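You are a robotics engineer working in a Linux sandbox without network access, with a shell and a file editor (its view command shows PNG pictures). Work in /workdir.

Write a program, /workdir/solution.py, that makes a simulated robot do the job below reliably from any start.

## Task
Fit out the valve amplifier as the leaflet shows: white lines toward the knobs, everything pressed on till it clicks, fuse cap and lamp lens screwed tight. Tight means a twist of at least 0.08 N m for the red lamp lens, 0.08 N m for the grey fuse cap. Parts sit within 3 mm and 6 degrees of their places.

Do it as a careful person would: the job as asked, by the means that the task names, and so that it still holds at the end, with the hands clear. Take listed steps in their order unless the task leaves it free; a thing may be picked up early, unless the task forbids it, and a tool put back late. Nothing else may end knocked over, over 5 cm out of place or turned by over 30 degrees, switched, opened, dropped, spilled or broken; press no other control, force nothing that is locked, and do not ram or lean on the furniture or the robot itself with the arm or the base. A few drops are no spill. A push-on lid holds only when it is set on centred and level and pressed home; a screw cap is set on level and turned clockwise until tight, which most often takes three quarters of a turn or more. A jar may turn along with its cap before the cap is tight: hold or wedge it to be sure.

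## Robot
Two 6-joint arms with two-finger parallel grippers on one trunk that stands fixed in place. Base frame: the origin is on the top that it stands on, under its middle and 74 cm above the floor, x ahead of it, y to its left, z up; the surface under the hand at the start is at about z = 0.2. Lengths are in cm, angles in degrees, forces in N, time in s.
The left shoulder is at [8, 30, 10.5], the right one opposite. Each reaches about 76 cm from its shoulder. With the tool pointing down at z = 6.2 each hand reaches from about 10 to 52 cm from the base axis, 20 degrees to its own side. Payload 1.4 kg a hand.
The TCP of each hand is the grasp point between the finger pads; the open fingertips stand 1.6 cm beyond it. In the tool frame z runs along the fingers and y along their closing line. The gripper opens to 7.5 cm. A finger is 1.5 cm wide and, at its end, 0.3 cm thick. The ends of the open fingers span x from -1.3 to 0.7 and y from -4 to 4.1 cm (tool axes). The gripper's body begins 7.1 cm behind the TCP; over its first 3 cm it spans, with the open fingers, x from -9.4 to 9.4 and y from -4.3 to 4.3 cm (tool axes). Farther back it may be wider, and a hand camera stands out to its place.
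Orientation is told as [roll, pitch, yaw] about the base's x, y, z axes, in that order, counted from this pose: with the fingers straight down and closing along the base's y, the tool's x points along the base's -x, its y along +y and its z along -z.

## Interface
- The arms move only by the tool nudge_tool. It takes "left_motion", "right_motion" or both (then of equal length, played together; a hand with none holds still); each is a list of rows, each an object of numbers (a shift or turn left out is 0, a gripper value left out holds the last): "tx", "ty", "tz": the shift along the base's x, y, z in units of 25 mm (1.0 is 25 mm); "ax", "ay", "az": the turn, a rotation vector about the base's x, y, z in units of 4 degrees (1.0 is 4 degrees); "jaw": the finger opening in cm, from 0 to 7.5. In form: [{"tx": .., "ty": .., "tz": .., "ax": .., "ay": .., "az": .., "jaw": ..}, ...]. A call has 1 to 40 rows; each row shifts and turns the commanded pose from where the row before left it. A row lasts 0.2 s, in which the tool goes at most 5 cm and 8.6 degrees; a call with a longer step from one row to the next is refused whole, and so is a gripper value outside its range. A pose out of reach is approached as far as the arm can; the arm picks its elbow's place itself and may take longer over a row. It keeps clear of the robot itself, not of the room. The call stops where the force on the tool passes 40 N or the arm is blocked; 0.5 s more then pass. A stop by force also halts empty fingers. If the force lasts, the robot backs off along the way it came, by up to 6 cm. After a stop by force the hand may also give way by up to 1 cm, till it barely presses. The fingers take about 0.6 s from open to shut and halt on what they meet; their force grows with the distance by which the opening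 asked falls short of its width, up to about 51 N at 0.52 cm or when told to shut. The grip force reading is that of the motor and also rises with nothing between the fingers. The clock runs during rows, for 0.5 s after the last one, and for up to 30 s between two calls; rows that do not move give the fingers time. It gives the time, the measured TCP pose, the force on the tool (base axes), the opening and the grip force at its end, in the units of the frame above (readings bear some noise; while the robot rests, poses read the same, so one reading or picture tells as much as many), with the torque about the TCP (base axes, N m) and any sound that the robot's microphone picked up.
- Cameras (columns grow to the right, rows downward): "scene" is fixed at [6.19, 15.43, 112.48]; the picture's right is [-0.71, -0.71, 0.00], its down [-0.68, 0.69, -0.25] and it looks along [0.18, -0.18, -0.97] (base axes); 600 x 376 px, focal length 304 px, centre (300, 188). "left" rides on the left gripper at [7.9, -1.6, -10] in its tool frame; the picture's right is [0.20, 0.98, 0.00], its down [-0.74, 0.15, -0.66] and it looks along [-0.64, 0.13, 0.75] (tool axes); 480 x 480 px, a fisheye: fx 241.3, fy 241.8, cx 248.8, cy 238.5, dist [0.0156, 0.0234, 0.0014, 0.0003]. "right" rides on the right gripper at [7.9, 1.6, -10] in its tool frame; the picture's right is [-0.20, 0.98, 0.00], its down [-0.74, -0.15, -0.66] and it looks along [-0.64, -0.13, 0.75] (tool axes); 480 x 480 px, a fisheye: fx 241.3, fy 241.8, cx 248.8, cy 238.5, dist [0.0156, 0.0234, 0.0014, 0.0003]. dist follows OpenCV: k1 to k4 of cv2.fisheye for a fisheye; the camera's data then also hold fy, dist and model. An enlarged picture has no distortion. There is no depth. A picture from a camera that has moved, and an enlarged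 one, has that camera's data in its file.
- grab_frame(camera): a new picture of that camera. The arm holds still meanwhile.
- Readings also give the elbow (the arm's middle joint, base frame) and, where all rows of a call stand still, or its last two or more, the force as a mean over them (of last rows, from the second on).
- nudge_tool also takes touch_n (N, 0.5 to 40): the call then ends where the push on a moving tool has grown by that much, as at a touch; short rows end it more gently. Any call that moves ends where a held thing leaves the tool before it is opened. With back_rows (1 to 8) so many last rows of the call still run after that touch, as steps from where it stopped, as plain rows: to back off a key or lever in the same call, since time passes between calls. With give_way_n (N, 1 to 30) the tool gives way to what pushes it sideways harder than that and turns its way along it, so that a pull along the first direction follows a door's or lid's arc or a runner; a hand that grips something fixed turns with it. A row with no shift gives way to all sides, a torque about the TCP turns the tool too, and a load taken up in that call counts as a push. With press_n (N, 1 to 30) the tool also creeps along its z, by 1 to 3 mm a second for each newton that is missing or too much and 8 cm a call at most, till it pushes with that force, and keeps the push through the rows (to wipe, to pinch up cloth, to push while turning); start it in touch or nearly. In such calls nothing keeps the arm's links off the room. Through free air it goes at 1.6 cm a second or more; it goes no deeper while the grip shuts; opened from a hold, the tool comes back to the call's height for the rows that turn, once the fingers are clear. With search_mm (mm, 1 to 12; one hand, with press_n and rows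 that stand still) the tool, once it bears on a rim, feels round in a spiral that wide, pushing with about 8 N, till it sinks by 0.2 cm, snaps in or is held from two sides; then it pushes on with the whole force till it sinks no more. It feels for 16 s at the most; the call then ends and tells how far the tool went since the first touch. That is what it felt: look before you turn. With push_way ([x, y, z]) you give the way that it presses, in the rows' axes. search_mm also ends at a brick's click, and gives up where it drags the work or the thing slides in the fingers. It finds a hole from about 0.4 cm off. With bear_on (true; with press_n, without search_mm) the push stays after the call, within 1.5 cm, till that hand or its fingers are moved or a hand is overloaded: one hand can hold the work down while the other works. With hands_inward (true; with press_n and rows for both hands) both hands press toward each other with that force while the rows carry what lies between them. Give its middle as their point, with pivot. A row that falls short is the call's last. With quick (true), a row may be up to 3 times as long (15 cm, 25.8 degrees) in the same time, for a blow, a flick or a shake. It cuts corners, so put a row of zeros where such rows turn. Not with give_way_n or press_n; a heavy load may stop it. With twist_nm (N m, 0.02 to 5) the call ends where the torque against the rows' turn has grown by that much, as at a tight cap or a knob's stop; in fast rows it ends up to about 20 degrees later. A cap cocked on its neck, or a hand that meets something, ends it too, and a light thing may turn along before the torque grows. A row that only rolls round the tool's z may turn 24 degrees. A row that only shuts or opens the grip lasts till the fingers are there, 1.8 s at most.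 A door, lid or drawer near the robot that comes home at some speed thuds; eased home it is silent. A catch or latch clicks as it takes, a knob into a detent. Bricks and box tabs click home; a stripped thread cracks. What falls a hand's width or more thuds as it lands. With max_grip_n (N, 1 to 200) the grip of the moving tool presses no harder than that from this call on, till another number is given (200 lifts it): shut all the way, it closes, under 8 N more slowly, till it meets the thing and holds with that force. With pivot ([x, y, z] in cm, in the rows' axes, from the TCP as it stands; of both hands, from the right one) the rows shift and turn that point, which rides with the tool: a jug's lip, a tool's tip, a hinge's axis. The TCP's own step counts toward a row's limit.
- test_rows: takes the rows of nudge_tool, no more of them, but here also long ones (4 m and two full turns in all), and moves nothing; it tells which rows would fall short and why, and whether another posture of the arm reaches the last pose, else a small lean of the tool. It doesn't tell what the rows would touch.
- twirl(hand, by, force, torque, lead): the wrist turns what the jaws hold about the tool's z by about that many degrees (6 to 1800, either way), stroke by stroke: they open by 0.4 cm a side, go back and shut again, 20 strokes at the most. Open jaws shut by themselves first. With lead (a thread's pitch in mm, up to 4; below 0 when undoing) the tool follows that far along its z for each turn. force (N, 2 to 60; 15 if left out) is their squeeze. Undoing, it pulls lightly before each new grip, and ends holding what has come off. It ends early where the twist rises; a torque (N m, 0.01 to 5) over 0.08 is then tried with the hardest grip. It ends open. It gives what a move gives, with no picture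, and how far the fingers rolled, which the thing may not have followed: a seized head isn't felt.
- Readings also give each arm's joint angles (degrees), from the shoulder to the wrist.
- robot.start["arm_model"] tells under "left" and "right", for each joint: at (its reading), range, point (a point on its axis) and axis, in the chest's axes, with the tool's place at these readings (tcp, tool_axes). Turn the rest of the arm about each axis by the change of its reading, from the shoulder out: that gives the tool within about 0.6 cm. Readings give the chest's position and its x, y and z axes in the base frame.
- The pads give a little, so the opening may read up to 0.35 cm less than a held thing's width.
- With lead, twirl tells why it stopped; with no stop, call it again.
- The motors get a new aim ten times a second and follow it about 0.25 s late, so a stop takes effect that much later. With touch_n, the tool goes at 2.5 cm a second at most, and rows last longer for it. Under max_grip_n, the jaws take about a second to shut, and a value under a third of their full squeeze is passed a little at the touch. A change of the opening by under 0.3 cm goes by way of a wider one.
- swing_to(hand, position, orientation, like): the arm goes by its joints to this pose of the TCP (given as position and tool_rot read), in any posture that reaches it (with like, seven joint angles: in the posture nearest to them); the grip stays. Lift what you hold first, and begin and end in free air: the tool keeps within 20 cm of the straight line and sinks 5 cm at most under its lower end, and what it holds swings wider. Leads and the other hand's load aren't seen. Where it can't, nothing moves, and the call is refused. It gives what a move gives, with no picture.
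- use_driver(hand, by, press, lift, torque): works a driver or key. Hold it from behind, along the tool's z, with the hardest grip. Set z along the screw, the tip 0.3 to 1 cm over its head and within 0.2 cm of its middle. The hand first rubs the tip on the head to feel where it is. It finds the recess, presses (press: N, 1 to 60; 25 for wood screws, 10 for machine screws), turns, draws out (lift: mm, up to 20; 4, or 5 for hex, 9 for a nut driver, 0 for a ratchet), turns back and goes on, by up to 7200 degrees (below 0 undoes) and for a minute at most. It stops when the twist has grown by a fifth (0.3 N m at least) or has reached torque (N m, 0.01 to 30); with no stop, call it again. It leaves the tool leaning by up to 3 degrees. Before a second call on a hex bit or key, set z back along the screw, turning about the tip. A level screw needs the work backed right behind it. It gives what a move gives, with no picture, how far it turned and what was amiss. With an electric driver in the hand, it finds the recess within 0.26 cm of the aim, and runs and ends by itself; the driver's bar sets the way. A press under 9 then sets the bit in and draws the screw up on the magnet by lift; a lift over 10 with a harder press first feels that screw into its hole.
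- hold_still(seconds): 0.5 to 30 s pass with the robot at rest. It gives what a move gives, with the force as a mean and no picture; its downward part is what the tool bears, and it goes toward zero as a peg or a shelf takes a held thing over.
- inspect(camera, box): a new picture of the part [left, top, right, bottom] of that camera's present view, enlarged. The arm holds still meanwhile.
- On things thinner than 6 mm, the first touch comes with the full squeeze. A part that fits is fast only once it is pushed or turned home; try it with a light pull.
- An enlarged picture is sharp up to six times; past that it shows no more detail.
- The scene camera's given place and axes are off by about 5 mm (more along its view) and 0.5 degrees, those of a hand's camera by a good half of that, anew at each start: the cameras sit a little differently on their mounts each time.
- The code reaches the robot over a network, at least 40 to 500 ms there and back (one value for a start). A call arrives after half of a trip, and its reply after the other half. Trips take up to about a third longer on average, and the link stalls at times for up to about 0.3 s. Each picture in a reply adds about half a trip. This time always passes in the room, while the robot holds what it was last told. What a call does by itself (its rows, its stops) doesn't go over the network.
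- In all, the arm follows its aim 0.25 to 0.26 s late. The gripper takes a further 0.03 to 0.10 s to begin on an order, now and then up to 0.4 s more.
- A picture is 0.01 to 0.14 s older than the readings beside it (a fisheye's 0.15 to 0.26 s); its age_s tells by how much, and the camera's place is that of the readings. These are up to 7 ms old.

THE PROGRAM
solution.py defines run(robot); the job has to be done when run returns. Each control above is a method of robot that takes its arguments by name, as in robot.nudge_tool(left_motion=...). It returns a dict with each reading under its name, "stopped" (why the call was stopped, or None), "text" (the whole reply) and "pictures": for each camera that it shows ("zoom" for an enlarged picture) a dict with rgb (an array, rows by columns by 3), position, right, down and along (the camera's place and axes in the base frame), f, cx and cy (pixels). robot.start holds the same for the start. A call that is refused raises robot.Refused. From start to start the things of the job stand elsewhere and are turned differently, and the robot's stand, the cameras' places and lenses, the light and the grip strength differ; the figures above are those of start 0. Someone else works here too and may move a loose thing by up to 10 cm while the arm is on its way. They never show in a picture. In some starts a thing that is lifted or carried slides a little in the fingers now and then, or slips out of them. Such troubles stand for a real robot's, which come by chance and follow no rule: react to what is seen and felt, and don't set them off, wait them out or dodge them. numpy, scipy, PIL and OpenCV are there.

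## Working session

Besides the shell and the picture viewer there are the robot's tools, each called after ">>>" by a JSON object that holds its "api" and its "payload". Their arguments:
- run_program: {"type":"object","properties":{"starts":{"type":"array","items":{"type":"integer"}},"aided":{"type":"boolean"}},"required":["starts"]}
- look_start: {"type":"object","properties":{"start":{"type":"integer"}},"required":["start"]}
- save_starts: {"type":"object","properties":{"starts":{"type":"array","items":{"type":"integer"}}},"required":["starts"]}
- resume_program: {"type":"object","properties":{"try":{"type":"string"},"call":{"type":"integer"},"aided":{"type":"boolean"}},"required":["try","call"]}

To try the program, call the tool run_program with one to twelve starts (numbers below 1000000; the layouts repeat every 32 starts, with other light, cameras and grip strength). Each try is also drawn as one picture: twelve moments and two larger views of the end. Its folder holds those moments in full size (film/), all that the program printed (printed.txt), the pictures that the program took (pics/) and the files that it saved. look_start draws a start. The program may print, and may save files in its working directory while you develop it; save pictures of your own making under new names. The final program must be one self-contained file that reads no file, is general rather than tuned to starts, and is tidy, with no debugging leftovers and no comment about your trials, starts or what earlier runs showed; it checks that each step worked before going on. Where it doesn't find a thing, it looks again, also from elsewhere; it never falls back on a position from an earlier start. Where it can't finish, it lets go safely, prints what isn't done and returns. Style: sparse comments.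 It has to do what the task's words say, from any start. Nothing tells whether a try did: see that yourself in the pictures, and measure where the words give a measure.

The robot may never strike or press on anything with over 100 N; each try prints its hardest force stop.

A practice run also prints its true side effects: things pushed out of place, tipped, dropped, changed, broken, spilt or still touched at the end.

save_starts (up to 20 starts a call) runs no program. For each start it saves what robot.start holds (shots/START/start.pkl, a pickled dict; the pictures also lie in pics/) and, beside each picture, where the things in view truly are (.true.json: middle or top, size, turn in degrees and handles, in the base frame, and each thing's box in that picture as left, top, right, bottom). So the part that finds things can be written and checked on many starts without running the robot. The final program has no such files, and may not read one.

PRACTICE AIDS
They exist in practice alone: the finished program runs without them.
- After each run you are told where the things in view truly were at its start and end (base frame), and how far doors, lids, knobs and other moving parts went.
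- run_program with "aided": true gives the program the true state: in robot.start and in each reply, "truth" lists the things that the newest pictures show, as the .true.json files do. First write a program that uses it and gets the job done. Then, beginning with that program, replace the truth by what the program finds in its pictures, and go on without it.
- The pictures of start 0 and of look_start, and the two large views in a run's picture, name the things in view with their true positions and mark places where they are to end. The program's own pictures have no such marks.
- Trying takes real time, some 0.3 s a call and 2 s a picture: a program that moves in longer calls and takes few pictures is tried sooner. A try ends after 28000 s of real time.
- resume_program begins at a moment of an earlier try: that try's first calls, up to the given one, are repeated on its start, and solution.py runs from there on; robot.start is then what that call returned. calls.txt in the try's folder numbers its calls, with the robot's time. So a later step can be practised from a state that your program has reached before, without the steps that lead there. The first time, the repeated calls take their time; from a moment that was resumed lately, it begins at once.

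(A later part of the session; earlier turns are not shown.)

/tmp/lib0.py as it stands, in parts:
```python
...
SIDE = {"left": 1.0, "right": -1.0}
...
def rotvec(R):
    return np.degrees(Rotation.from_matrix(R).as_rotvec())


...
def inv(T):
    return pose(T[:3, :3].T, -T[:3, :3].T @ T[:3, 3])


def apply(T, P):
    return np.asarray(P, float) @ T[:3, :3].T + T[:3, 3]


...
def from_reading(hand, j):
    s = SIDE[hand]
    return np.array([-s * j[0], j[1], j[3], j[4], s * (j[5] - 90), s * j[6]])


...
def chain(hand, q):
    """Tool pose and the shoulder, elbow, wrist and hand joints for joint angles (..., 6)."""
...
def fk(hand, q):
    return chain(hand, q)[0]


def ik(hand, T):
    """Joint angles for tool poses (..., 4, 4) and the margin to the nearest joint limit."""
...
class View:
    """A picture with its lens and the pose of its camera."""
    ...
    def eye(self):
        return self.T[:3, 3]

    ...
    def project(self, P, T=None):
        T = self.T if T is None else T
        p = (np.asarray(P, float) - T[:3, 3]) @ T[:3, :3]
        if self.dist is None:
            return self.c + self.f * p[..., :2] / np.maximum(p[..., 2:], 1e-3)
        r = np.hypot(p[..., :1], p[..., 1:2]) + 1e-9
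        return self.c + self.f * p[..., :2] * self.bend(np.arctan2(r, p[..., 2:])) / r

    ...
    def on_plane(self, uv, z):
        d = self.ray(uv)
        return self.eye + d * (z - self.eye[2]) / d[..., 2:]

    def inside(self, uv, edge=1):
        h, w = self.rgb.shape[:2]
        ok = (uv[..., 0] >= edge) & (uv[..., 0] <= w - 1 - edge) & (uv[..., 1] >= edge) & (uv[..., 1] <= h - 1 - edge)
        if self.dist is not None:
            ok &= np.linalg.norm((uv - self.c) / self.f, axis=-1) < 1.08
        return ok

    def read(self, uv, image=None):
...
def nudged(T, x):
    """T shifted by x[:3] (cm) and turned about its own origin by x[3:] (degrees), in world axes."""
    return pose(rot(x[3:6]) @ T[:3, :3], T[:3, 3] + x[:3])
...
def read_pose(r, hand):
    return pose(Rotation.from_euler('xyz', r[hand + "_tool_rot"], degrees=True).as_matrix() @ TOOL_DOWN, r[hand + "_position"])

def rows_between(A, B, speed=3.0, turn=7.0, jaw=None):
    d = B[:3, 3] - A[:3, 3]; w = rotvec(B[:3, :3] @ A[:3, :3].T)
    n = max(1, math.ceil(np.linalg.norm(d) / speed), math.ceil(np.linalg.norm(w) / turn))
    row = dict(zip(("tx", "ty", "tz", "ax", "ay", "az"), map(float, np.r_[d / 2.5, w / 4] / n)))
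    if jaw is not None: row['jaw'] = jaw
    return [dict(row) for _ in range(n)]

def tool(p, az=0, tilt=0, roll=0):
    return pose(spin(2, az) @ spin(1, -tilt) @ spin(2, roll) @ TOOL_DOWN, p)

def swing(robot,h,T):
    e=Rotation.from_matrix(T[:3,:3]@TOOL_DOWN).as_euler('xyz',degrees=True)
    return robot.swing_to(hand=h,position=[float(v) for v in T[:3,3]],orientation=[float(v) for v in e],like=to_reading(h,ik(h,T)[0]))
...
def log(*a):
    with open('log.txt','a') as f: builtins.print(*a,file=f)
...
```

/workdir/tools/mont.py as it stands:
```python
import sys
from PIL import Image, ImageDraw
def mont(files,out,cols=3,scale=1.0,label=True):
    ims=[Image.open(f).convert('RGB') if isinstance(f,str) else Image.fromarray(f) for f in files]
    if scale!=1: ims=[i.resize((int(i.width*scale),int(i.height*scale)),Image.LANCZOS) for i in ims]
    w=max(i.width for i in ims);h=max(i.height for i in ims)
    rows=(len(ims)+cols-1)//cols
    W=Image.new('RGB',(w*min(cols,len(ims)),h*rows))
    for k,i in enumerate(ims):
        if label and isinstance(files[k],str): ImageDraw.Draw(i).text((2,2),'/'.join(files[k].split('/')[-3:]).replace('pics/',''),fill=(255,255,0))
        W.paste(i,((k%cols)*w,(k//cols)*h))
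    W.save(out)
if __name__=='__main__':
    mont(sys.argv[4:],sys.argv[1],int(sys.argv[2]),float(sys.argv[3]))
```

View /workdir/pics/a.png

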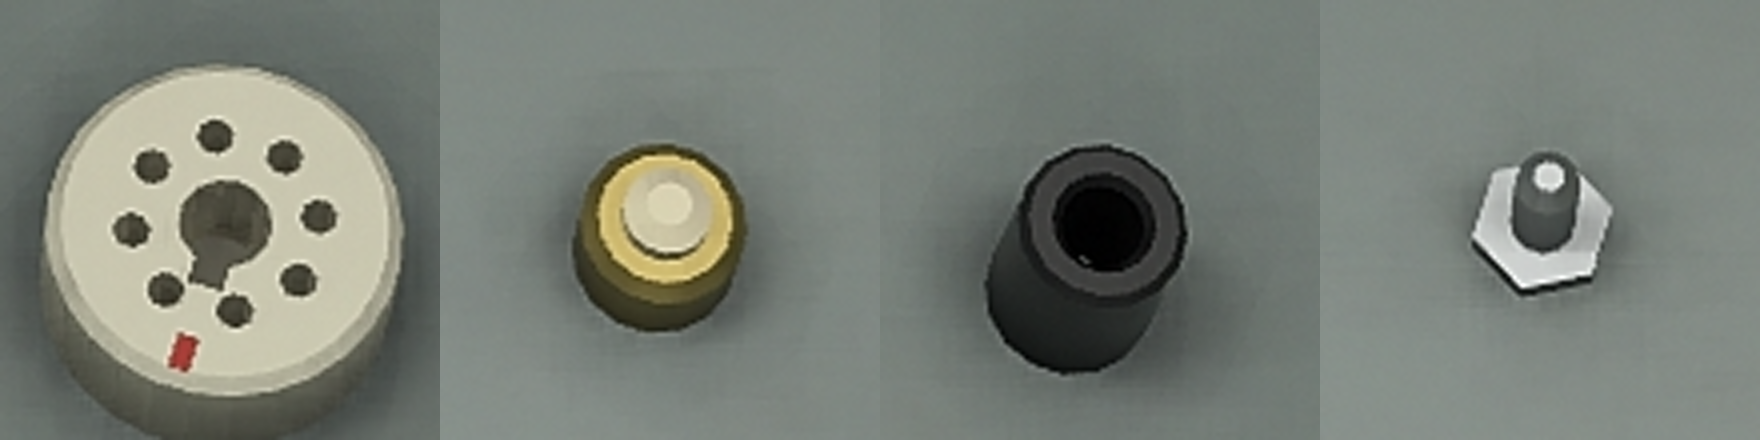

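```bash
cd /workdir; cat > tools/pnp0.py <<'EOF'
import sys,glob; sys.path+=['/tmp','tools']
from lib0 import *
from mont import mont
from scipy.optimize import least_squares
SOCK=np.array([[1.5,12.9,0],[1.5,6.75,0],[1.5,0.26,0],[1.5,-6.44,0],[1.5,-12.8,0],[8.6,3.05,0],[8.6,-3.05,0]])
def grid(half,res):
    g=np.arange(-round(half/res),round(half/res)+1)*res
    return np.stack(np.meshgrid(g,g,[0.],indexing='ij'),-1)[:,:,0]
def templ(res,blur,half=1.45):
    G=grid(2.2,0.02);x,y=G[...,0],G[...,1];r=np.hypot(x,y)
    im=np.where(r<1.6,1.,0.55)
    for k in range(8):
        a=np.radians(22.5+45*k);im[np.hypot(x-.875*np.cos(a),y-.875*np.sin(a))<0.16]=0.25
    im[(r<0.43)|((x<0)&(x>-.68)&(abs(y)<.16))]=0.28
    im[(x<-1.12)&(x>-1.48)&(abs(y)<.1)]=0.3
    im=cv2.GaussianBlur(im.astype('f4'),(0,0),blur/0.02)
    g=grid(half,res)/0.02+110
    return cv2.remap(im,g[...,1].astype('f4'),g[...,0].astype('f4'),1)
def peak(R):
    i,j=np.unravel_index(R.argmax(),R.shape);d=[0,0]
    if 0<i<R.shape[0]-1 and 0<j<R.shape[1]-1:
        d=[0.5*(R[i-1,j]-R[i+1,j])/(R[i-1,j]-2*R[i,j]+R[i+1,j]),0.5*(R[i,j-1]-R[i,j+1])/(R[i,j-1]-2*R[i,j]+R[i,j+1])]
    return np.array([i,j])+d-(np.array(R.shape)-1)/2,R.max()
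def match(v,P,rng,res,half):
    px=np.linalg.norm(P-v.eye)/v.f[0]
    t=templ(res,max(res*.6,px*0.9),half)
    G=grid(round(half/res)*res+rng,res)+P;uv=v.project(G)
    im=v.read(uv)[...,1].astype('f4')
    d,s=peak(cv2.matchTemplate(im,t,cv2.TM_CCOEFF_NORMED))
    uv=v.project(P+np.r_[d*res,0])
    return uv,s*v.inside(uv,12)
def locate(v,S,rng=2.8):
    T0=v.T.copy()
    for it,(rg,res,half,th) in enumerate([(rng,0.1,2.0,0.65),(0.8,0.1,1.8,0.7),(0.3,0.05,1.15,0.8),(0.15,0.05,1.15,0.85)]):
        M=[match(v,P,rg,res,half) for P in S]
        uv=np.array([m[0] for m in M]);ok=np.array([m[1] for m in M])>th
        if ok.sum()<3: return None
        f=lambda x:np.r_[(v.project(S[ok],nudged(T0,x))-uv[ok]).ravel(),x/[1.5,1.5,1.5,4,4,4]*(1 if it==0 else 0.1)]
        r=least_squares(f,np.zeros(6),loss='soft_l1');v.T=nudged(T0,r.x)
    return uv,ok,r.fun[:-6].std()
if __name__=='__main__':
    D=[]
    for f in sorted(glob.glob('runs/008_*/log.pkl')):
        yc,st,S,L=pickle.load(open(f,'rb'));n=0
        for h,T,r,r2,g in L:
            v=View(g);o=locate(v,SOCK+[35,yc,6])
            if o: v.rgb=v.rgb[:0];D.append((f,yc,h,T,{k:x for k,x in r.items() if k!='truth'},r2,v,o));n+=1
        print(f,n,len(L),np.median([d[-1][2] for d in D]))
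    pickle.dump(D,open('/tmp/D.pkl','wb'))
EOF
time python3 tools/pnp0.py; cat > /tmp/a.py <<'EOF'
import sys; sys.path+=['/tmp','tools']
from pnp0 import *
D=pickle.load(open('/tmp/D.pkl','rb'))
D=[d for d in D if d[-1][1].sum()>=6]
print(len(D))
S=SOCK.copy()
for it in range(12):
    acc=[[] for _ in S];rs=[]
    for f,yc,h,T,r,r2,v,(uv,ok,_) in D:
        O=np.array([35,yc,6]);T0=v.T
        s=least_squares(lambda x:(v.project(S[ok]+O,nudged(T0,x))-uv[ok]).ravel(),np.zeros(6));v.T=nudged(T0,s.x);rs.append(s.fun.std())
        for k in np.where(ok)[0]: acc[k].append(v.on_plane(uv[k],6)-O)
    S=np.array([np.median(a,0) for a in acc])
print(np.round(S,3).tolist(),np.median(rs))
for f in sorted(glob.glob('runs/008_*/log.pkl')):
    yc,st,Z,L=pickle.load(open(f,'rb'));P={}
    for z in Z:
        v=View(z)
        for k,p in enumerate(S+[35,yc,6]):
            uv,s=match(v,p,2.5,0.05,1.15)
            if s>.8:P[k]=v.on_plane(uv,6)
    print(f,[round(float(np.linalg.norm(P[a]-P[b])/np.linalg.norm(S[a]-S[b])),4) for a,b in ((0,4),(0,6),(4,5))],P[2]-S[2]-[35,yc,6])
EOF
python3 /tmp/a.py
```

```text
runs/008_start10/log.pkl 67 80 0.08909200360124701
runs/008_start12/log.pkl 48 80 0.11446585232341648
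runs/008_start17/log.pkl 50 80 0.11427783566801523
runs/008_start20/log.pkl 80 80 0.11361678442519087
runs/008_start21/log.pkl 59 80 0.1149651699351663
runs/008_start28/log.pkl 66 80 0.11689886948650441
290
[[1.508, 12.871, 0.0], [1.501, 6.773, 0.0], [1.493, 0.26, 0.0], [1.488, -6.465, 0.0], [1.488, -12.792, 0.0], [8.613, 3.084, 0.0], [8.61, -3.029, 0.0]] 0.03399099567427605
runs/008_start10/log.pkl [1.0006, 1.0002, 1.0017] [-0.37  0.36  0.  ]
runs/008_start12/log.pkl [0.9968, 0.9962, 0.997] [-0.61  1.09  0.  ]
runs/008_start17/log.pkl [0.9882, 0.9883, 0.9882] [-1.12 -0.18  0.  ]
runs/008_start20/log.pkl [0.9948, 0.994, 0.995] [-0.81  0.85  0.  ]
runs/008_start21/log.pkl [1.0091, 1.0099, 1.0096] [ 0.29 -0.64  0.  ]
runs/008_start28/log.pkl [0.9897, 0.9895, 0.9912] [ 0.55 -0.03  0.  ]
real	1m0.723s
user	0m58.880s
sys	0m1.968s
```

```bash
cd /workdir; sed -i 's/^SOCK=.*/SOCK=np.array([[1.5,12.8,0],[1.5,6.7,0],[1.5,0.2,0],[1.5,-6.5,0],[1.5,-12.8,0],[8.6,3.05,0],[8.6,-3.05,0]])/' tools/pnp0.py; cat > /tmp/a.py <<'EOF'
import sys; sys.path+=['/tmp','tools']
from pnp0 import *
D=pickle.load(open('/tmp/D.pkl','rb'))
E=[];rs=[]
for f,yc,h,T,r,r2,v,(uv,ok,_) in D:
    if ok.sum()<5 or not ok[5:].any(): continue
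    O=np.array([35,yc,6]);T0=v.T
    s=least_squares(lambda x:(v.project(SOCK[ok]+O,nudged(T0,x))-uv[ok]).ravel(),np.zeros(6));v.T=nudged(T0,s.x);rs.append(s.fun.std())
    M=read_pose(r2,h);mount=inv(M)@v.told
    Tt=v.T@inv(mount)
    E.append((f,h,from_reading(h,r2[h+'_joint angles']),M,v.T,mount,T,r,r2))
    if 'start20' in f: print(h[0],'n' if isinstance(T,dict) else 'S',E[-1][2].round(0),Tt[:3,3]-M[:3,3],rotvec(Tt[:3,:3]@M[:3,:3].T).round(1),rotvec(M[:3,:3].T@Tt[:3,:3]).round(1), '' if isinstance(T,dict) else (E[-1][2]-ik(h,T)[0]).round(1))
print(np.median(rs))
pickle.dump(E,open('/tmp/E.pkl','wb'))
EOF
python3 /tmp/a.py | head -42
```

```text
l S [-66.   1.  81.  78.  44.  71.] [-0.48 -0.79 -1.22] [-1.4 -1.  -0.2] [ 1.3 -0.7 -1. ] [-0.  -0.6  1.1 -0.7 -0.9 -0.8]
l S [-41.  -2.  83.  64.   7.  32.] [-0.13 -0.37 -0.92] [-1.2 -1.2  0.1] [ 0.9 -1.4 -0.3] [-0.1  0.9 -0.7  1.   1.1  0.7]
l S [-37.  -4. 101.  52. -28.  21.] [-0.1  -0.11 -1.07] [-1.  -1.1  0.2] [ 0.5 -1.3  0.5] [-0.5  1.2 -1.   1.3  0.8  0.7]
l n [-35.  -6. 106.  46. -32.  21.] [-0.04 -0.06 -1.08] [-1.  -1.   0.3] [ 0.5 -1.3  0.4] 
l S [-25.  -6.  84.  64. -28. -12.] [-0.12  0.15 -0.91] [-1.1 -1.1  0. ] [ 0.1 -1.5  0.4] [-0.1 -1.   1.6 -1.3  1.1  0.9]
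l S [-65.  23.  67.  60.  32. -65.] [-0.49 -0.26 -1.47] [-1.2  0.1 -0.1] [-0.5 -0.8 -0.7] [-0.4 -0.6  1.1  1.  -1.   0.9]
l n [-65.  23.  67.  57.  35. -68.] [-0.47 -0.24 -1.41] [-1.3  0.  -0.1] [-0.6 -0.8 -0.9] 
l n [-64.  21.  77.  47.  36. -72.] [-0.46 -0.24 -1.55] [-1.2 -0.  -0.1] [-0.6 -0.7 -0.8] 
l S [-38.  -7.  86.  71.   7.  42.] [-0.07 -0.33 -0.76] [-1.3 -1.3  0.2] [ 1.3 -1.3 -0.5] [ 0.5 -0.8  1.3 -1.1 -1.1 -1. ]
l S [-40. -25. 106.  52.  -4.  -7.] [-0.51 -0.   -0.95] [-1.1 -1.2 -0.2] [-0.  -1.6  0.2] [-0.3 -0.2 -1.1  1.4  1.1 -0.7]
l S [-38.   5.  85.  65.   4.  70.] [ 0.12 -0.5  -0.84] [-1.2 -1.4  0.1] [ 1.7 -0.6 -0.2] [-0.4 -0.5  1.2 -0.9 -0.8 -1. ]
l S [-27.  -3.  91.  70. -28.   3.] [ 0.04 -0.04 -0.93] [-1.  -1.1  0.4] [ 0.2 -1.5  0.2] [-0.6  0.8 -0.9 -1.1  1.2  0.8]
l n [-27.  -3.  91.  71. -27.   5.] [ 0.13  0.08 -0.96] [-1.  -1.2  0.6] [ 0.2 -1.6  0.1] 
l n [-30.  -3.  88.  74. -25.   4.] [ 0.14  0.07 -1.01] [-1.2 -1.2  0.5] [ 0.4 -1.7  0.1] 
l S [-53.  14.  78.  52.  12.  46.] [-0.26 -0.62 -1.2 ] [-1.2 -1.  -0.3] [ 1.2 -1.  -0. ] [-0.2 -0.5  1.3  1.1 -1.  -1.1]
l S [-40.   6.  72.  71.  -3. -11.] [-0.22 -0.26 -1.02] [-1.2 -1.1  0.1] [-0.2 -1.6 -0.1] [-0.1  0.1  0.9 -1.1  0.8  0.6]
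l S [ -34.   -5.  100.   48.  -13. -107.] [ 0.04  0.31 -0.97] [-0.3 -0.5  0.1] [-0.5  0.3  0.1] [-0.4  1.3 -0.9  1.2  0.8  0.7]
l n [ -34.   -6.  100.   49.  -14. -108.] [ 0.07  0.39 -1.05] [-0.5 -0.5  0.3] [-0.7  0.3 -0.1] 
l n [ -33.   -6.   99.   52.  -15. -110.] [ 0.07  0.36 -1.03] [-0.5 -0.7  0.2] [-0.8  0.3  0. ] 
l S [-27.  -7.  96.  50.  -8.  30.] [-0.07 -0.18 -0.83] [-1.1 -1.2 -0.3] [ 1.2 -1.1  0.2] [-0.3  1.2  1.3  1.3 -1.  -0.8]
l S [-49.   0.  86.  78.   8. 107.] [ 0.21 -0.46 -0.91] [-1.2 -1.3  0.5] [ 1.7  0.1 -0.7] [ 0.  -0.9  1.6 -1.3 -0.9 -0.8]
l S [-38. -17. 104.  53.  -2. -42.] [-0.35  0.07 -1.09] [-1.2 -0.8 -0.1] [-0.6 -1.3 -0.1] [-0.5  1.1 -1.1  1.3  1.1  0.9]
l n [-38. -14. 100.  57.  -2. -43.] [-0.28  0.12 -1.03] [-1.1 -0.8  0.1] [-0.7 -1.2 -0.3] 
l n [-38. -11.  96.  61.  -0. -43.] [-0.33  0.01 -1.05] [-1.3 -0.8 -0.2] [-0.6 -1.4 -0.2] 
l S [-41.   6.  71.  74.   4.  93.] [ 0.3  -0.26 -0.69] [-1.2 -1.3  0.5] [ 1.8 -0.1 -0.5] [ 0.4 -1.1  1.4 -1.3 -0.9 -0.7]
l S [-39.  21.  60.  74. -10. -59.] [-0.02  0.01 -1.13] [-0.9 -0.7  0.1] [-0.9 -0.7 -0. ] [-0.4 -1.2  1.1  0.7  0.8  0.7]
l S [-70.   4.  78.  67.  18. -30.] [-0.75 -0.35 -1.4 ] [-1.1 -0.2 -0.3] [-0.2 -1.1 -0.2] [-0.2  0.7 -1.   1.3 -1.  -0.9]
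l n [-70.   4.  78.  67.  20. -29.] [-0.58 -0.29 -1.37] [-1.1 -0.1  0. ] [-0.2 -0.9 -0.5] 
l n [-70.   3.  80.  65.  21. -29.] [-0.71 -0.34 -1.42] [-1.1 -0.1 -0.2] [-0.2 -1.  -0.4] 
l S [-64.  11.  70.  61.  18. -38.] [-0.59 -0.33 -1.34] [-1.1 -0.3 -0.2] [-0.4 -1.1 -0.3] [-0.2 -1.2  1.7  1.   0.7  0.6]
l S [-25.  11.  70.  66. -12.  50.] [ 0.41 -0.08 -0.78] [-1.  -1.3  0.3] [ 1.3 -1.  -0.1] [ 0.   1.4 -0.8 -1.   0.9 -0.9]
l S [-47.  -5.  85.  63.  18.  45.] [-0.21 -0.49 -0.86] [-1.4 -1.1 -0.2] [ 1.4 -1.  -0.6] [ 0.   0.5 -1.   1.2 -1.1  0.8]
l n [-44.  -4.  84.  63.  15.  45.] [-0.2  -0.48 -0.84] [-1.3 -1.3 -0.1] [ 1.4 -1.2 -0.4] 
l n [-40.  -2.  81.  65.  11.  46.] [-0.1  -0.48 -0.76] [-1.1 -1.3 -0.1] [ 1.3 -1.1 -0.3] 
r S [ 45.  -5.  90.  71.  -2. -95.] [ 0.01  0.1  -1.1 ] [ 1.7 -0.5 -0.2] [-1.4  0.9  0.6] [-0.2 -0.7 -0.9 -1.3  0.9  0.5]
r S [42.  2. 91. 61.  3. 92.] [ 0.26  0.36 -1.11] [ 1.2 -0.6 -0.2] [ 1.3 -0.3  0.3] [ 0.4 -0.7 -1.1  1.5 -1.1 -0.6]
r S [56.  9. 80. 66.  3. 32.] [ 0.05  0.51 -1.3 ] [ 1.2 -0.1 -0.1] [ 0.2 -1.1  0.3] [-0.  -1.1  1.4 -1.3  0.9  0.6]
r n [55.  9. 78. 67.  6. 30.] [ 0.05  0.49 -1.27] [ 1.  -0.3 -0.1] [ 0.3 -1.   0.1] 
r n [56. 10. 76. 68.  3. 29.] [ 0.15  0.43 -1.29] [ 1.2 -0.  -0.3] [ 0.1 -1.1  0.5] 
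r S [ 37.   7.  79.  57.   3. -16.] [ 0.34  0.09 -1.13] [ 1.  -0.7  0. ] [-0.6 -1.   0.2] [-0.1  1.2 -1.   1.5  0.3  0.7]
r S [36.  1. 74. 78. 20. 81.] [ 0.23  0.32 -0.99] [ 1.  -0.8 -0.2] [ 1.3 -0.4 -0.1] [ 0.5  0.9  1.  -1.3 -1.2 -0.7]
r S [ 22. -40. 120.  61.  32. 101.] [ 0.05 -0.07 -0.66] [ 0.9 -1.2 -0.2] [ 1.5  0.1 -0.4] [ 0.3  0.2 -0.9 -1.  -1.5 -0.7]
```

```bash
cd /workdir; cat > /tmp/a.py <<'EOF'
import sys; sys.path+=['/tmp','tools']
from pnp0 import *
E=pickle.load(open('/tmp/E.pkl','rb'))
def torque(h,q):
    def U(q):
        T,J=chain(h,q)
        return 1.5*(J[0,2]+J[1,2])/2+1.0*(J[1,2]+J[2,2])/2+.45*(J[2,2]+J[3,2])/2+.4*J[3,2]+.7*apply(T,[-4.4,0,-9])[2]
    return -np.array([U(q+e*.5)-U(q-e*.5) for e in np.eye(6)])*57.3*.0981
for f in sorted(set(e[0] for e in E)):
  for h in SIDE:
    A=[e for e in E if e[0]==f and e[1]==h]
    Q=np.array([ik(h,e[3])[0] for e in A]);tau=np.array([torque(h,q) for q in Q])
    mount=np.mean([e[5] for e in A],0)
    def res(x,w=1):
        dq=x[:6]+tau*x[6:12]+np.tanh(tau/.05)*x[18:24]
        C=fk(h,Q+dq)@nudged(mount,x[12:18])
        out=[]
        for c,e in zip(C,A):
            a=c@inv(mount);b=e[4]@inv(mount)
            out.append(np.r_[(a[:3,3]-b[:3,3]-[0,0,x[24]])/.05,rotvec(a[:3,:3]@b[:3,:3].T)/.15])
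        return np.r_[np.ravel(out),w*x/np.r_[[2]*6,[1]*6,[.3]*6,[.5]*6,1]]
    r=least_squares(res,np.zeros(25),loss='soft_l1');x=r.x
    sc=np.array([.05]*3+[.15]*3)
    print(f[9:16],h[0],len(A),'raw',np.sqrt((res(x*0)[:-25].reshape(-1,6)**2).mean(0))*sc,'res',r.fun[:-25].reshape(-1,6).std(0)*sc,'\n    off',x[:6],'k',x[7:12],'play',x[19:24],'mount',x[12:18],'z %.2f'%x[24], 'told',mount[:3,3], np.std([e[5] for e in A],0)[:3,3].max().round(3))
print(tau.mean(0),tau.std(0))
EOF
python3 /tmp/a.py
```

```text
start10 l 26 raw [1.22 0.73 2.33 4.73 0.79 1.95] res [0.11 0.16 0.12 0.26 0.14 0.22] 
    off [ 0.5   1.17  0.55 -0.14  1.6  -3.98] k [-0.01 -0.01  0.75  0.32  0.  ] play [ 0.06  0.03 -0.01 -0.13  0.  ] mount [-0.19  0.14  1.   -0.26 -0.3   0.02] z 0.55 told [  7.85  -1.66 -10.08] 0.053
start10 r 40 raw [0.46 0.23 1.29 1.74 2.68 3.15] res [0.11 0.08 0.07 0.13 0.11 0.21] 
    off [ 0.12 -0.03 -1.65 -1.17 -0.47  4.29] k [0.06 0.35 0.04 0.38 0.  ] play [-0.   -0.08 -0.06 -0.    0.  ] mount [ 0.16 -0.02 -0.23 -0.09 -0.15 -0.03] z 1.36 told [  7.94   1.6  -10.03] 0.067
start12 l 33 raw [0.44 0.44 1.5  2.04 1.52 0.79] res [0.1  0.11 0.08 0.17 0.19 0.21] 
    off [-0.08  0.49 -1.07 -0.77  1.94 -1.76] k [ 0.01  0.33  0.06 -0.27  0.  ] play [ 0.03 -0.06 -0.05  0.25  0.  ] mount [ 0.39 -0.17 -0.16  0.15 -0.04  0.06] z 0.88 told [  7.86  -1.64 -10.09] 0.024
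start12 r 13 raw [0.77 0.83 1.84 1.9  0.6  0.75] res [0.14 0.08 0.06 0.2  0.27 0.27] 
    off [-0.98  0.13  2.97 -2.72 -1.    0.69] k [ 0.02  0.11  0.54 -1.23 -0.  ] play [ 0.01  0.11 -0.1   0.41  0.  ] mount [ 0.13 -0.34 -0.15 -0.09  0.17  0.04] z 0.08 told [  7.89   1.68 -10.02] 0.087
start17 l 6 raw [1.25 4.13 2.08 5.74 4.32 1.39] res [0.33 3.14 0.47 1.49 0.62 0.9 ] 
    off [ -2.54  21.58 -43.47  21.22   2.56   2.32] k [-0.37  2.22 -0.38 -1.41 -0.  ] play [ 0.13 -0.13  0.13  1.62  0.  ] mount [ 1.88  0.12  5.8   0.01 -1.83 -0.07] z -3.79 told [  7.87  -1.66 -10.07] 0.049
start17 r 36 raw [0.51 0.27 1.48 0.82 1.3  1.64] res [0.06 0.08 0.07 0.19 0.11 0.17] 
    off [ 0.39  0.34 -2.31 -0.32 -2.   -1.39] k [ 0.03  0.27  0.14 -0.88 -0.  ] play [ 0.02 -0.1  -0.02  0.15  0.  ] mount [-0.16  0.32  0.05  0.07 -0.11 -0.03] z 1.75 told [  7.92   1.65 -10.04] 0.077
start20 l 34 raw [0.32 0.31 1.07 1.09 1.02 0.27] res [0.1  0.09 0.1  0.21 0.09 0.18] 
    off [-0.13 -0.25 -2.77 -0.3   0.19  0.33] k [ 0.08  0.34 -0.24  0.18  0.  ] play [-0.02 -0.1  -0.02  0.09  0.  ] mount [ 0.12 -0.22 -0.62  0.37 -0.25  0.03] z 2.05 told [  7.86  -1.62 -10.09] 0.026
start20 r 31 raw [0.19 0.33 1.2  1.36 0.73 0.24] res [0.1  0.09 0.07 0.16 0.13 0.16] 
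    off [ 0.03 -0.65 -0.39 -1.08  0.49 -0.33] k [ 0.07  0.08 -0.04  1.02 -0.  ] play [ 0.01 -0.02 -0.06 -0.11  0.  ] mount [-0.15 -0.14 -0.39  0.05  0.13  0.03] z 1.87 told [  7.89   1.68 -10.  ] 0.08
start21 l 18 raw [0.59 0.75 1.65 0.79 2.32 1.06] res [0.1  0.11 0.06 0.24 0.29 0.19] 
    off [ 1.71 -0.52  0.26  0.31 -2.19  0.51] k [ 0.1   0.05 -0.01  0.51  0.  ] play [-0.03  0.02  0.02  0.2   0.  ] mount [ 0.63 -0.04 -0.01 -0.16  0.15 -0.01] z 1.06 told [  7.87  -1.63 -10.07] 0.02
start21 r 40 raw [0.34 0.21 1.41 0.57 0.99 1.52] res [0.06 0.07 0.06 0.14 0.12 0.18] 
    off [ 0.2   0.54 -2.46 -0.04 -1.34 -1.22] k [ 0.02  0.18  0.33  0.22 -0.  ] play [ 0.03 -0.1  -0.    0.03  0.  ] mount [ 0.19  0.22 -0.07  0.14 -0.19 -0.01] z 1.92 told [  7.89   1.67 -10.01] 0.046
start28 l 27 raw [0.37 0.21 1.77 3.54 2.91 3.51] res [0.11 0.08 0.1  0.17 0.12 0.2 ] 
    off [-0.2   0.08 -0.2  -1.75  1.58 -5.31] k [ 0.05  0.31  0.15 -0.21  0.  ] play [ 0.   -0.01 -0.08  0.03  0.  ] mount [ 0.31 -0.3  -0.2  -0.1   0.09  0.08] z 0.94 told [  7.85  -1.63 -10.06] 0.024
start28 r 36 raw [0.33 0.22 1.51 1.33 1.2  1.92] res [0.1  0.08 0.11 0.25 0.16 0.18] 
    off [-0.97  0.65 -1.57 -0.15  0.88 -1.67] k [ 0.04  0.26 -0.35 -0.21  0.  ] play [ 0.04 -0.08 -0.01 -0.02  0.  ] mount [ 0.07  0.   -0.31 -0.25  0.08  0.03] z 1.43 told [ 7.85  1.66 -9.97] 0.04
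[0.   4.84 5.37 0.64 0.   0.  ] [0.   1.44 0.23 0.16 0.15 0.  ]
```

```bash
cd /workdir; cat > exp/e4.py <<'EOF'
def run(robot):
    L=[]
    for h,T in (('left',tool([35,25,20],-10,25)),('right',tool([38,-2,18],30,35,30))):
        r=swing(robot,h,T); q0=ik(h,T)[0]; cmd=T
        def rec(tag,q,r): L.append((h,tag,q,r))
        rec('swing',q0,r)
        for t in (0.5,2,8): rec('hold',q0,robot.hold_still(seconds=t))
        for d in list(np.arange(1,9)*.5)+list(4-np.arange(1,13)*.5)+[-1,0,.2,.4,.6,.8,1,1.1,1.2,1.3,1.4,1.5,1.6,5,5,5]:
            q=q0+d*np.array([1,1,-1,1,1,1]);N=fk(h,q)
            r=robot.nudge_tool(**{h+'_motion':rows_between(cmd,N)});cmd=N
            rec('step',q,r)
        for t in (2,8): rec('hold',q,robot.hold_still(seconds=t))
        for d in (4.8,3,0):
            q=q0+d*np.array([1,1,-1,1,1,1]);cmd=fk(h,q)
            rec('swing',q,swing(robot,h,cmd))
        for rep in (1,2):
            rows=[]
            for k,a in enumerate(list(np.linspace(2.2,.3,14))+[0]):
                N=fk(h,q+a*(-1)**k*np.array([.5,1,-1,1,1,1]));rows+=rows_between(cmd,N,5,8.5)+[{}]*(rep-1);cmd=N
            rec('dither',q,robot.nudge_tool(**{h+'_motion':rows}))
    pickle.dump(L,open('log.pkl','wb'))
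EOF
cat /tmp/lib0.py exp/e4.py > solution.py
```

```text
(no output)
```

>>> {"api": "run_program", "payload": {"starts": [20,28]}}

```text
start 20: the program ran to its end; ended at 160 s after 94 calls; force stops 1, the hardest at 40 N; side effects: none; picture: runs/009_start20/film.png
truly, at the start (base frame, cm): white cartridge fuse middle [25.4, 20.5, 1.8], turned 90.0 degrees; blue can capacitor middle [21.9, 32.4, 4.5], turned 155.0 degrees; blue can capacitor middle [11.1, 12.1, 1.7], turned -158.0 degrees; small red valve middle [18.6, 6.5, 3.9], turned -82.0 degrees; small red valve middle [17.4, 12.7, 3.9], turned -122.0 degrees; screening can middle [42.9, -24.3, 4.4], turned 112.0 degrees; screening can middle [29.3, -23.5, 4.4], turned 107.0 degrees; big brown valve middle [54.9, 26.7, 2.0], turned 141.0 degrees; big brown valve middle [38.2, 20.5, 6.4], turned -99.0 degrees; tall black valve middle [31.7, 15.5, 5.2], turned 92.0 degrees; grey fuse cap middle [13.9, -1.5, 1.2], turned 118.0 degrees; big cream knob middle [37.1, -23.4, 1.2], turned 86.0 degrees; small black knob middle [44.0, -41.7, 1.0], turned -92.0 degrees; small black knob middle [52.8, -30.2, 1.0], turned -174.0 degrees; white disc clamp middle [32.0, 42.0, 1.0], turned 90.0 degrees; clamp bridge middle [39.0, 44.5, 0.6], turned -93.0 degrees
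truly, at the end (base frame, cm): white cartridge fuse middle [25.4, 20.5, 1.8], turned 90.0 degrees; blue can capacitor middle [21.9, 32.4, 4.5], turned 155.0 degrees; blue can capacitor middle [11.1, 12.1, 1.7], turned -158.0 degrees; small red valve middle [18.6, 6.5, 3.9], turned -82.0 degrees; small red valve middle [17.4, 12.7, 3.9], turned -122.0 degrees; screening can middle [42.9, -24.3, 4.4], turned 112.0 degrees; big brown valve middle [54.9, 26.7, 2.0], turned 141.0 degrees; big brown valve middle [38.2, 20.5, 6.4], turned -99.0 degrees; tall black valve middle [31.7, 15.6, 5.2], turned 92.0 degrees; grey fuse cap middle [13.9, -1.5, 1.2], turned 118.0 degrees; small black knob middle [44.0, -41.7, 1.0], turned -92.0 degrees; small black knob middle [52.8, -30.2, 1.0], turned -174.0 degrees; amplifier chassis middle [35.0, -2.4, 6.6], turned -90.0 degrees; leaflet middle [61.1, -2.3, 20.4], turned -92.0 degrees; yellow gear middle [25.0, 38.2, 0.9], turned 90.0 degrees; white disc clamp middle [32.0, 42.0, 1.0], turned 90.0 degrees

start 28: the program ran to its end; ended at 138 s after 94 calls; force stops 0; side effects: none; picture: runs/009_start28/film.png
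truly, at the start (base frame, cm): white cartridge fuse middle [25.4, 15.5, 1.8], turned 90.0 degrees; blue can capacitor middle [55.9, 23.7, 1.7], turned -89.0 degrees; blue can capacitor middle [14.3, 24.9, 4.5], turned 54.0 degrees; small red valve middle [9.5, 16.4, 3.9], turned -94.0 degrees; small red valve middle [55.7, 32.4, 1.5], turned -49.0 degrees; screening can middle [14.3, -12.4, 4.3], turned 102.0 degrees; screening can middle [20.7, -36.7, 4.4], turned 14.0 degrees; big brown valve middle [43.3, 27.7, 2.0], turned 87.0 degrees; big brown valve middle [38.2, 15.5, 6.4], turned -99.0 degrees; tall black valve middle [11.3, 11.8, 1.6], turned -16.0 degrees; grey fuse cap middle [18.6, -5.2, 1.2], turned 109.0 degrees; red lamp lens middle [40.5, -38.2, 1.1], turned -48.0 degrees; big cream knob middle [33.1, -35.0, 1.2], turned -64.0 degrees; small black knob middle [23.2, -31.2, 1.2], turned 94.0 degrees; small black knob middle [48.4, -41.4, 1.2], turned 75.0 degrees; clamp bridge middle [39.0, 39.5, 0.6], turned -93.0 degrees
truly, at the end (base frame, cm): white cartridge fuse middle [25.4, 15.5, 1.8], turned 90.0 degrees; blue can capacitor middle [55.9, 23.7, 1.7], turned -89.0 degrees; blue can capacitor middle [14.3, 24.9, 4.5], turned 54.0 degrees; small red valve middle [9.5, 16.4, 3.9], turned -94.0 degrees; small red valve middle [55.7, 32.4, 1.5], turned -49.0 degrees; screening can middle [20.7, -36.7, 4.4], turned 14.0 degrees; big brown valve middle [43.3, 27.7, 2.0], turned 87.0 degrees; big brown valve middle [38.2, 15.5, 6.4], turned -99.0 degrees; tall black valve middle [11.3, 11.8, 1.6], turned -16.0 degrees; red lamp lens middle [40.5, -38.2, 1.1], turned -48.0 degrees; big cream knob middle [33.1, -35.0, 1.2], turned -64.0 degrees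; small black knob middle [23.2, -31.2, 1.2], turned 94.0 degrees; small black knob middle [48.4, -41.4, 1.2], turned 75.0 degrees; amplifier chassis middle [35.0, -7.2, 6.6], turned -89.0 degrees; white disc clamp middle [32.0, 37.0, 1.0], turned 90.0 degrees; yellow gear middle [25.0, 33.2, 0.9], turned 90.0 degrees
```

```bash
cd /workdir; cat >> src/kin.py <<'EOF'


def jacobian(hand, q, point=(0, 0, 0)):
    """Shift (cm) of a tool point and turn (degrees) per degree of each joint."""
    T = fk(hand, q + np.r_[np.eye(6), -np.eye(6)] * 0.05)
    p = T[:, :3, :3] @ np.asarray(point, float) + T[:, :3, 3]
    return np.r_[(p[:6] - p[6:]).T, rotvec(T[:6, :3, :3] @ T[6:, :3, :3].transpose(0, 2, 1)).T] * 10
EOF
cat src/kin.py src/cam.py exp/base.py > /tmp/lib0.py; cat > /tmp/a.py <<'EOF'
import sys; sys.path+=['/tmp','tools']
from pnp0 import *
for s in (20,28):
  L=pickle.load(open(f'runs/009_start{s}/log.pkl','rb'))
  for hh in SIDE:
    X=[];Y=[];q0=None
    for h,tag,q,r in L:
        if h!=hh: continue
        if q0 is None: q0=q
        m=ik(h,read_pose(r,h))[0];J=jacobian(h,m);J[:3]*=.573
        tau=-J.T@np.r_[r[h+'_ft_force'],r[h+'_moment']]
        X.append(q-m);Y.append(tau)
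        if s==20 and h=='right': print(tag,r['clock'],round(q[0]-q0[0],1),(m-q0)*[1,1,-1,1,1,1],(q-m),(m-from_reading(h,r[h+'_joint angles'])).round(1) if tag=='hold' else '')
    X=np.array(X);Y=np.array(Y)
    P=np.array([np.polyfit(X[:,j],Y[:,j],1) for j in range(6)])
    print(s,hh,'kp',P[:,0]*57.3,'off',P[:,1],'dead',(np.percentile(X,90,0)-np.percentile(X,10,0))/2,'bias',(np.percentile(X,90,0)+np.percentile(X,10,0))/2)
EOF
python3 /tmp/a.py
```

```text
20 left kp [ 21.26 -21.78  61.77 -35.9    6.76   2.03] off [-0.   -0.05  0.04 -0.13 -0.01 -0.01] dead [0.52 1.19 1.33 1.27 1.06 1.01] bias [-0.02 -0.04 -0.17 -0.08  0.02 -0.  ]
swing 81.1 0.0 [-18.11   3.56   1.44  12.39 -10.23  -2.13] [ 18.11  -3.56   1.44 -12.39  10.23   2.13] 
hold 82.5 0.0 [-18.24   3.59   1.4   15.16 -12.76  -2.2 ] [ 18.24  -3.59   1.4  -15.16  12.76   2.2 ] [ 0.  -0.1  0.  -0.  -0.  -0. ]
hold 85.3 0.0 [-18.2    3.68   1.47  15.26 -12.79  -2.24] [ 18.2   -3.68   1.47 -15.26  12.79   2.24] [-0.   0.  -0.   0.1 -0.1 -0.1]
hold 94.2 0.0 [-18.12   3.69   1.35  15.21 -12.81  -2.2 ] [ 18.12  -3.69   1.35 -15.21  12.81   2.2 ] [-0.  -0.1  0.1 -0.1  0.  -0. ]
step 95.2 0.5 [-17.48   3.72   1.39  15.23 -12.82  -2.24] [ 17.98  -3.22   0.89 -14.73  13.32   2.74] 
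step 96.3 1.0 [-16.71   3.69   1.35  15.27 -12.81  -2.1 ] [ 17.71  -2.69   0.35 -14.27  13.81   3.1 ] 
step 97.4 1.5 [-15.71   3.68   1.21  15.27 -13.04  -2.07] [ 17.21  -2.18  -0.29 -13.77  14.54   3.57] 
step 98.5 2.0 [-15.09   3.71   1.11  15.59 -12.98  -1.64] [ 17.09  -1.71  -0.89 -13.59  14.98   3.64] 
step 99.6 2.5 [-14.31   3.72   0.75  15.66 -13.03  -1.26] [ 16.81  -1.22  -1.75 -13.16  15.53   3.76] 
step 100.7 3.0 [-13.52   3.7    0.31  15.7  -13.    -0.91] [ 16.52  -0.7   -2.69 -12.7   16.     3.91] 
step 101.8 3.5 [-12.67   3.68  -0.12  15.79 -12.99  -0.62] [ 16.17  -0.18  -3.62 -12.29  16.49   4.12] 
step 102.9 4.0 [-11.89   3.69  -0.4   15.88 -12.94  -0.26] [ 15.89   0.31  -4.4  -11.88  16.94   4.26] 
step 104.0 3.5 [-12.18   3.62  -0.66  15.84 -12.96  -0.15] [ 15.68  -0.12  -4.16 -12.34  16.46   3.65] 
step 105.0 3.0 [-12.56   3.72  -0.57  15.88 -12.99  -0.28] [ 15.56  -0.72  -3.57 -12.88  15.99   3.28] 
step 106.1 2.5 [-13.38   3.73  -0.48  15.94 -12.99  -0.26] [ 15.88  -1.23  -2.98 -13.44  15.49   2.76] 
step 107.2 2.0 [-14.26   3.78  -0.48  15.94 -13.02  -0.39] [ 16.26  -1.78  -2.48 -13.94  15.02   2.39] 
step 108.2 1.5 [-14.96   3.83  -0.46  15.95 -13.04  -0.49] [ 16.46  -2.33  -1.96 -14.45  14.54   1.99] 
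step 109.3 1.0 [-15.83   3.91  -0.29  16.02 -13.09  -0.96] [ 16.83  -2.91  -1.29 -15.02  14.09   1.96] 
step 110.3 0.5 [-16.62   3.89  -0.3   16.   -13.02  -1.31] [ 17.12  -3.39  -0.8  -15.5   13.52   1.81] 
step 111.5 0.0 [-17.31   3.89  -0.07  16.01 -13.05  -1.98] [ 17.31  -3.89  -0.07 -16.01  13.05   1.98] 
step 112.5 -0.5 [-18.     3.9    0.38  16.13 -13.04  -2.43] [ 17.5   -4.4    0.88 -16.63  12.54   1.93] 
step 113.7 -1.0 [-18.9    3.93   0.76  16.1  -13.1   -2.77] [ 17.9   -4.93   1.76 -17.1   12.1    1.77] 
step 114.7 -1.5 [-19.65   3.99   1.34  16.18 -13.07  -3.17] [ 18.15  -5.49   2.84 -17.68  11.57   1.67] 
step 115.9 -2.0 [-20.46   4.09   1.82  16.29 -13.1   -3.72] [ 18.46  -6.09   3.82 -18.29  11.1    1.72] 
step 116.9 -1.0 [-19.99   4.06   1.86  16.23 -13.17  -3.68] [ 18.99  -5.06   2.86 -17.23  12.17   2.68] 
step 118.0 0.0 [-18.28   3.98   1.72  16.12 -13.14  -3.59] [ 18.28  -3.98   1.72 -16.12  13.14   3.59] 
step 119.0 0.2 [-18.15   3.96   1.68  16.11 -13.06  -3.09] [ 18.35  -3.76   1.48 -15.91  13.26   3.29] 
step 120.1 0.4 [-17.69   3.96   1.66  16.11 -13.14  -2.92] [ 18.09  -3.56   1.26 -15.71  13.54   3.32] 
step 121.3 0.6 [-17.25   3.9    1.6   16.1  -13.09  -2.65] [ 17.85  -3.3    1.   -15.5   13.69   3.25] 
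step 122.3 0.8 [-16.97   3.95   1.62  16.15 -13.11  -2.62] [ 17.77  -3.15   0.82 -15.35  13.91   3.42] 
step 123.5 1.0 [-16.55   3.97   1.63  16.15 -13.11  -2.64] [ 17.55  -2.97   0.63 -15.15  14.11   3.64] 
step 124.5 1.1 [-16.41   3.94   1.42  16.1  -13.11  -2.46] [ 17.51  -2.84   0.32 -15.    14.21   3.56] 
step 125.6 1.2 [-16.25   4.01   1.51  16.2  -13.12  -2.41] [ 17.45  -2.81   0.31 -15.    14.32   3.61] 
step 126.6 1.3 [-16.23   3.96   1.42  16.13 -13.1   -2.33] [ 17.53  -2.66   0.12 -14.83  14.4    3.63] 
step 127.7 1.4 [-15.9    3.95   1.17  16.09 -13.15  -2.34] [ 17.3   -2.55  -0.23 -14.69  14.55   3.74] 
step 128.8 1.5 [-15.74   4.     1.2   16.1  -13.14  -2.19] [ 17.24  -2.5   -0.3  -14.6   14.64   3.69] 
step 129.8 1.6 [-15.72   3.99   1.15  16.09 -13.12  -2.  ] [ 17.32  -2.39  -0.45 -14.49  14.72   3.6 ] 
step 131.1 5.0 [-10.14   3.7   -1.64  15.98 -13.03   0.4 ] [ 15.14   1.3   -6.64 -10.98  18.03   4.6 ] 
step 132.2 5.0 [-10.13   3.81  -1.72  16.12 -12.98   0.83] [ 15.13   1.19  -6.72 -11.12  17.98   4.17] 
step 133.2 5.0 [-10.13   3.78  -1.79  16.09 -12.98   0.83] [ 15.13   1.22  -6.79 -11.09  17.98   4.17] 
hold 136.1 5.0 [-10.1    3.79  -1.85  16.08 -12.99   0.91] [ 15.1    1.21  -6.85 -11.08  17.99   4.09] [-0.  -0.1 -0.   0.   0.   0.1]
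hold 144.9 5.0 [-10.05   3.79  -2.05  16.09 -13.06   0.87] [ 15.05   1.21  -7.05 -11.09  18.06   4.13] [ 0.  -0.1  0.1 -0.1 -0.  -0.1]
swing 146.2 4.8 [5.17 3.78 3.64 6.73 2.29 3.64] [-0.37  1.02 -1.16 -1.93  2.51  1.16] 
swing 147.2 3.0 [3.38 3.76 3.66 4.61 3.38 3.85] [-0.38 -0.76  0.66 -1.61 -0.38 -0.85] 
swing 148.4 0.0 [0.23 1.44 0.66 1.67 1.38 1.1 ] [-0.23 -1.44  0.66 -1.67 -1.38 -1.1 ] 
dither 152.7 0.0 [ 0.02  0.48 -0.13  0.54  0.13  0.09] [-0.02 -0.48 -0.13 -0.54 -0.13 -0.09] 
dither 159.9 0.0 [-0.05  0.51  0.1   0.45  0.05 -0.07] [ 0.05 -0.51  0.1  -0.45 -0.05  0.07] 
20 right kp [ 1.83  7.47 -7.52  2.81  0.81 -0.1 ] off [-0.31  0.48 -0.2   0.45 -0.16  0.03] dead [4.58 2.62 3.43 4.48 5.11 1.33] bias [ 13.63  -1.53  -1.86 -11.84  12.25   2.8 ]
28 left kp [ 20.26 -19.03  52.35 -26.48   5.56   1.99] off [ 0.02 -0.1  -0.13 -0.19 -0.01 -0.  ] dead [0.44 1.23 1.43 1.56 1.02 0.98] bias [-0.04 -0.22 -0.09 -0.12  0.13  0.04]
28 right kp [ 0.75  0.52 -4.52  2.08  0.29 -0.81] off [-0.18  0.26  0.23  0.68 -0.03  0.01] dead [5.36 2.95 4.89 5.33 7.77 1.19] bias [ 16.07  -1.9   -2.75 -13.18  19.57   1.6 ]
```

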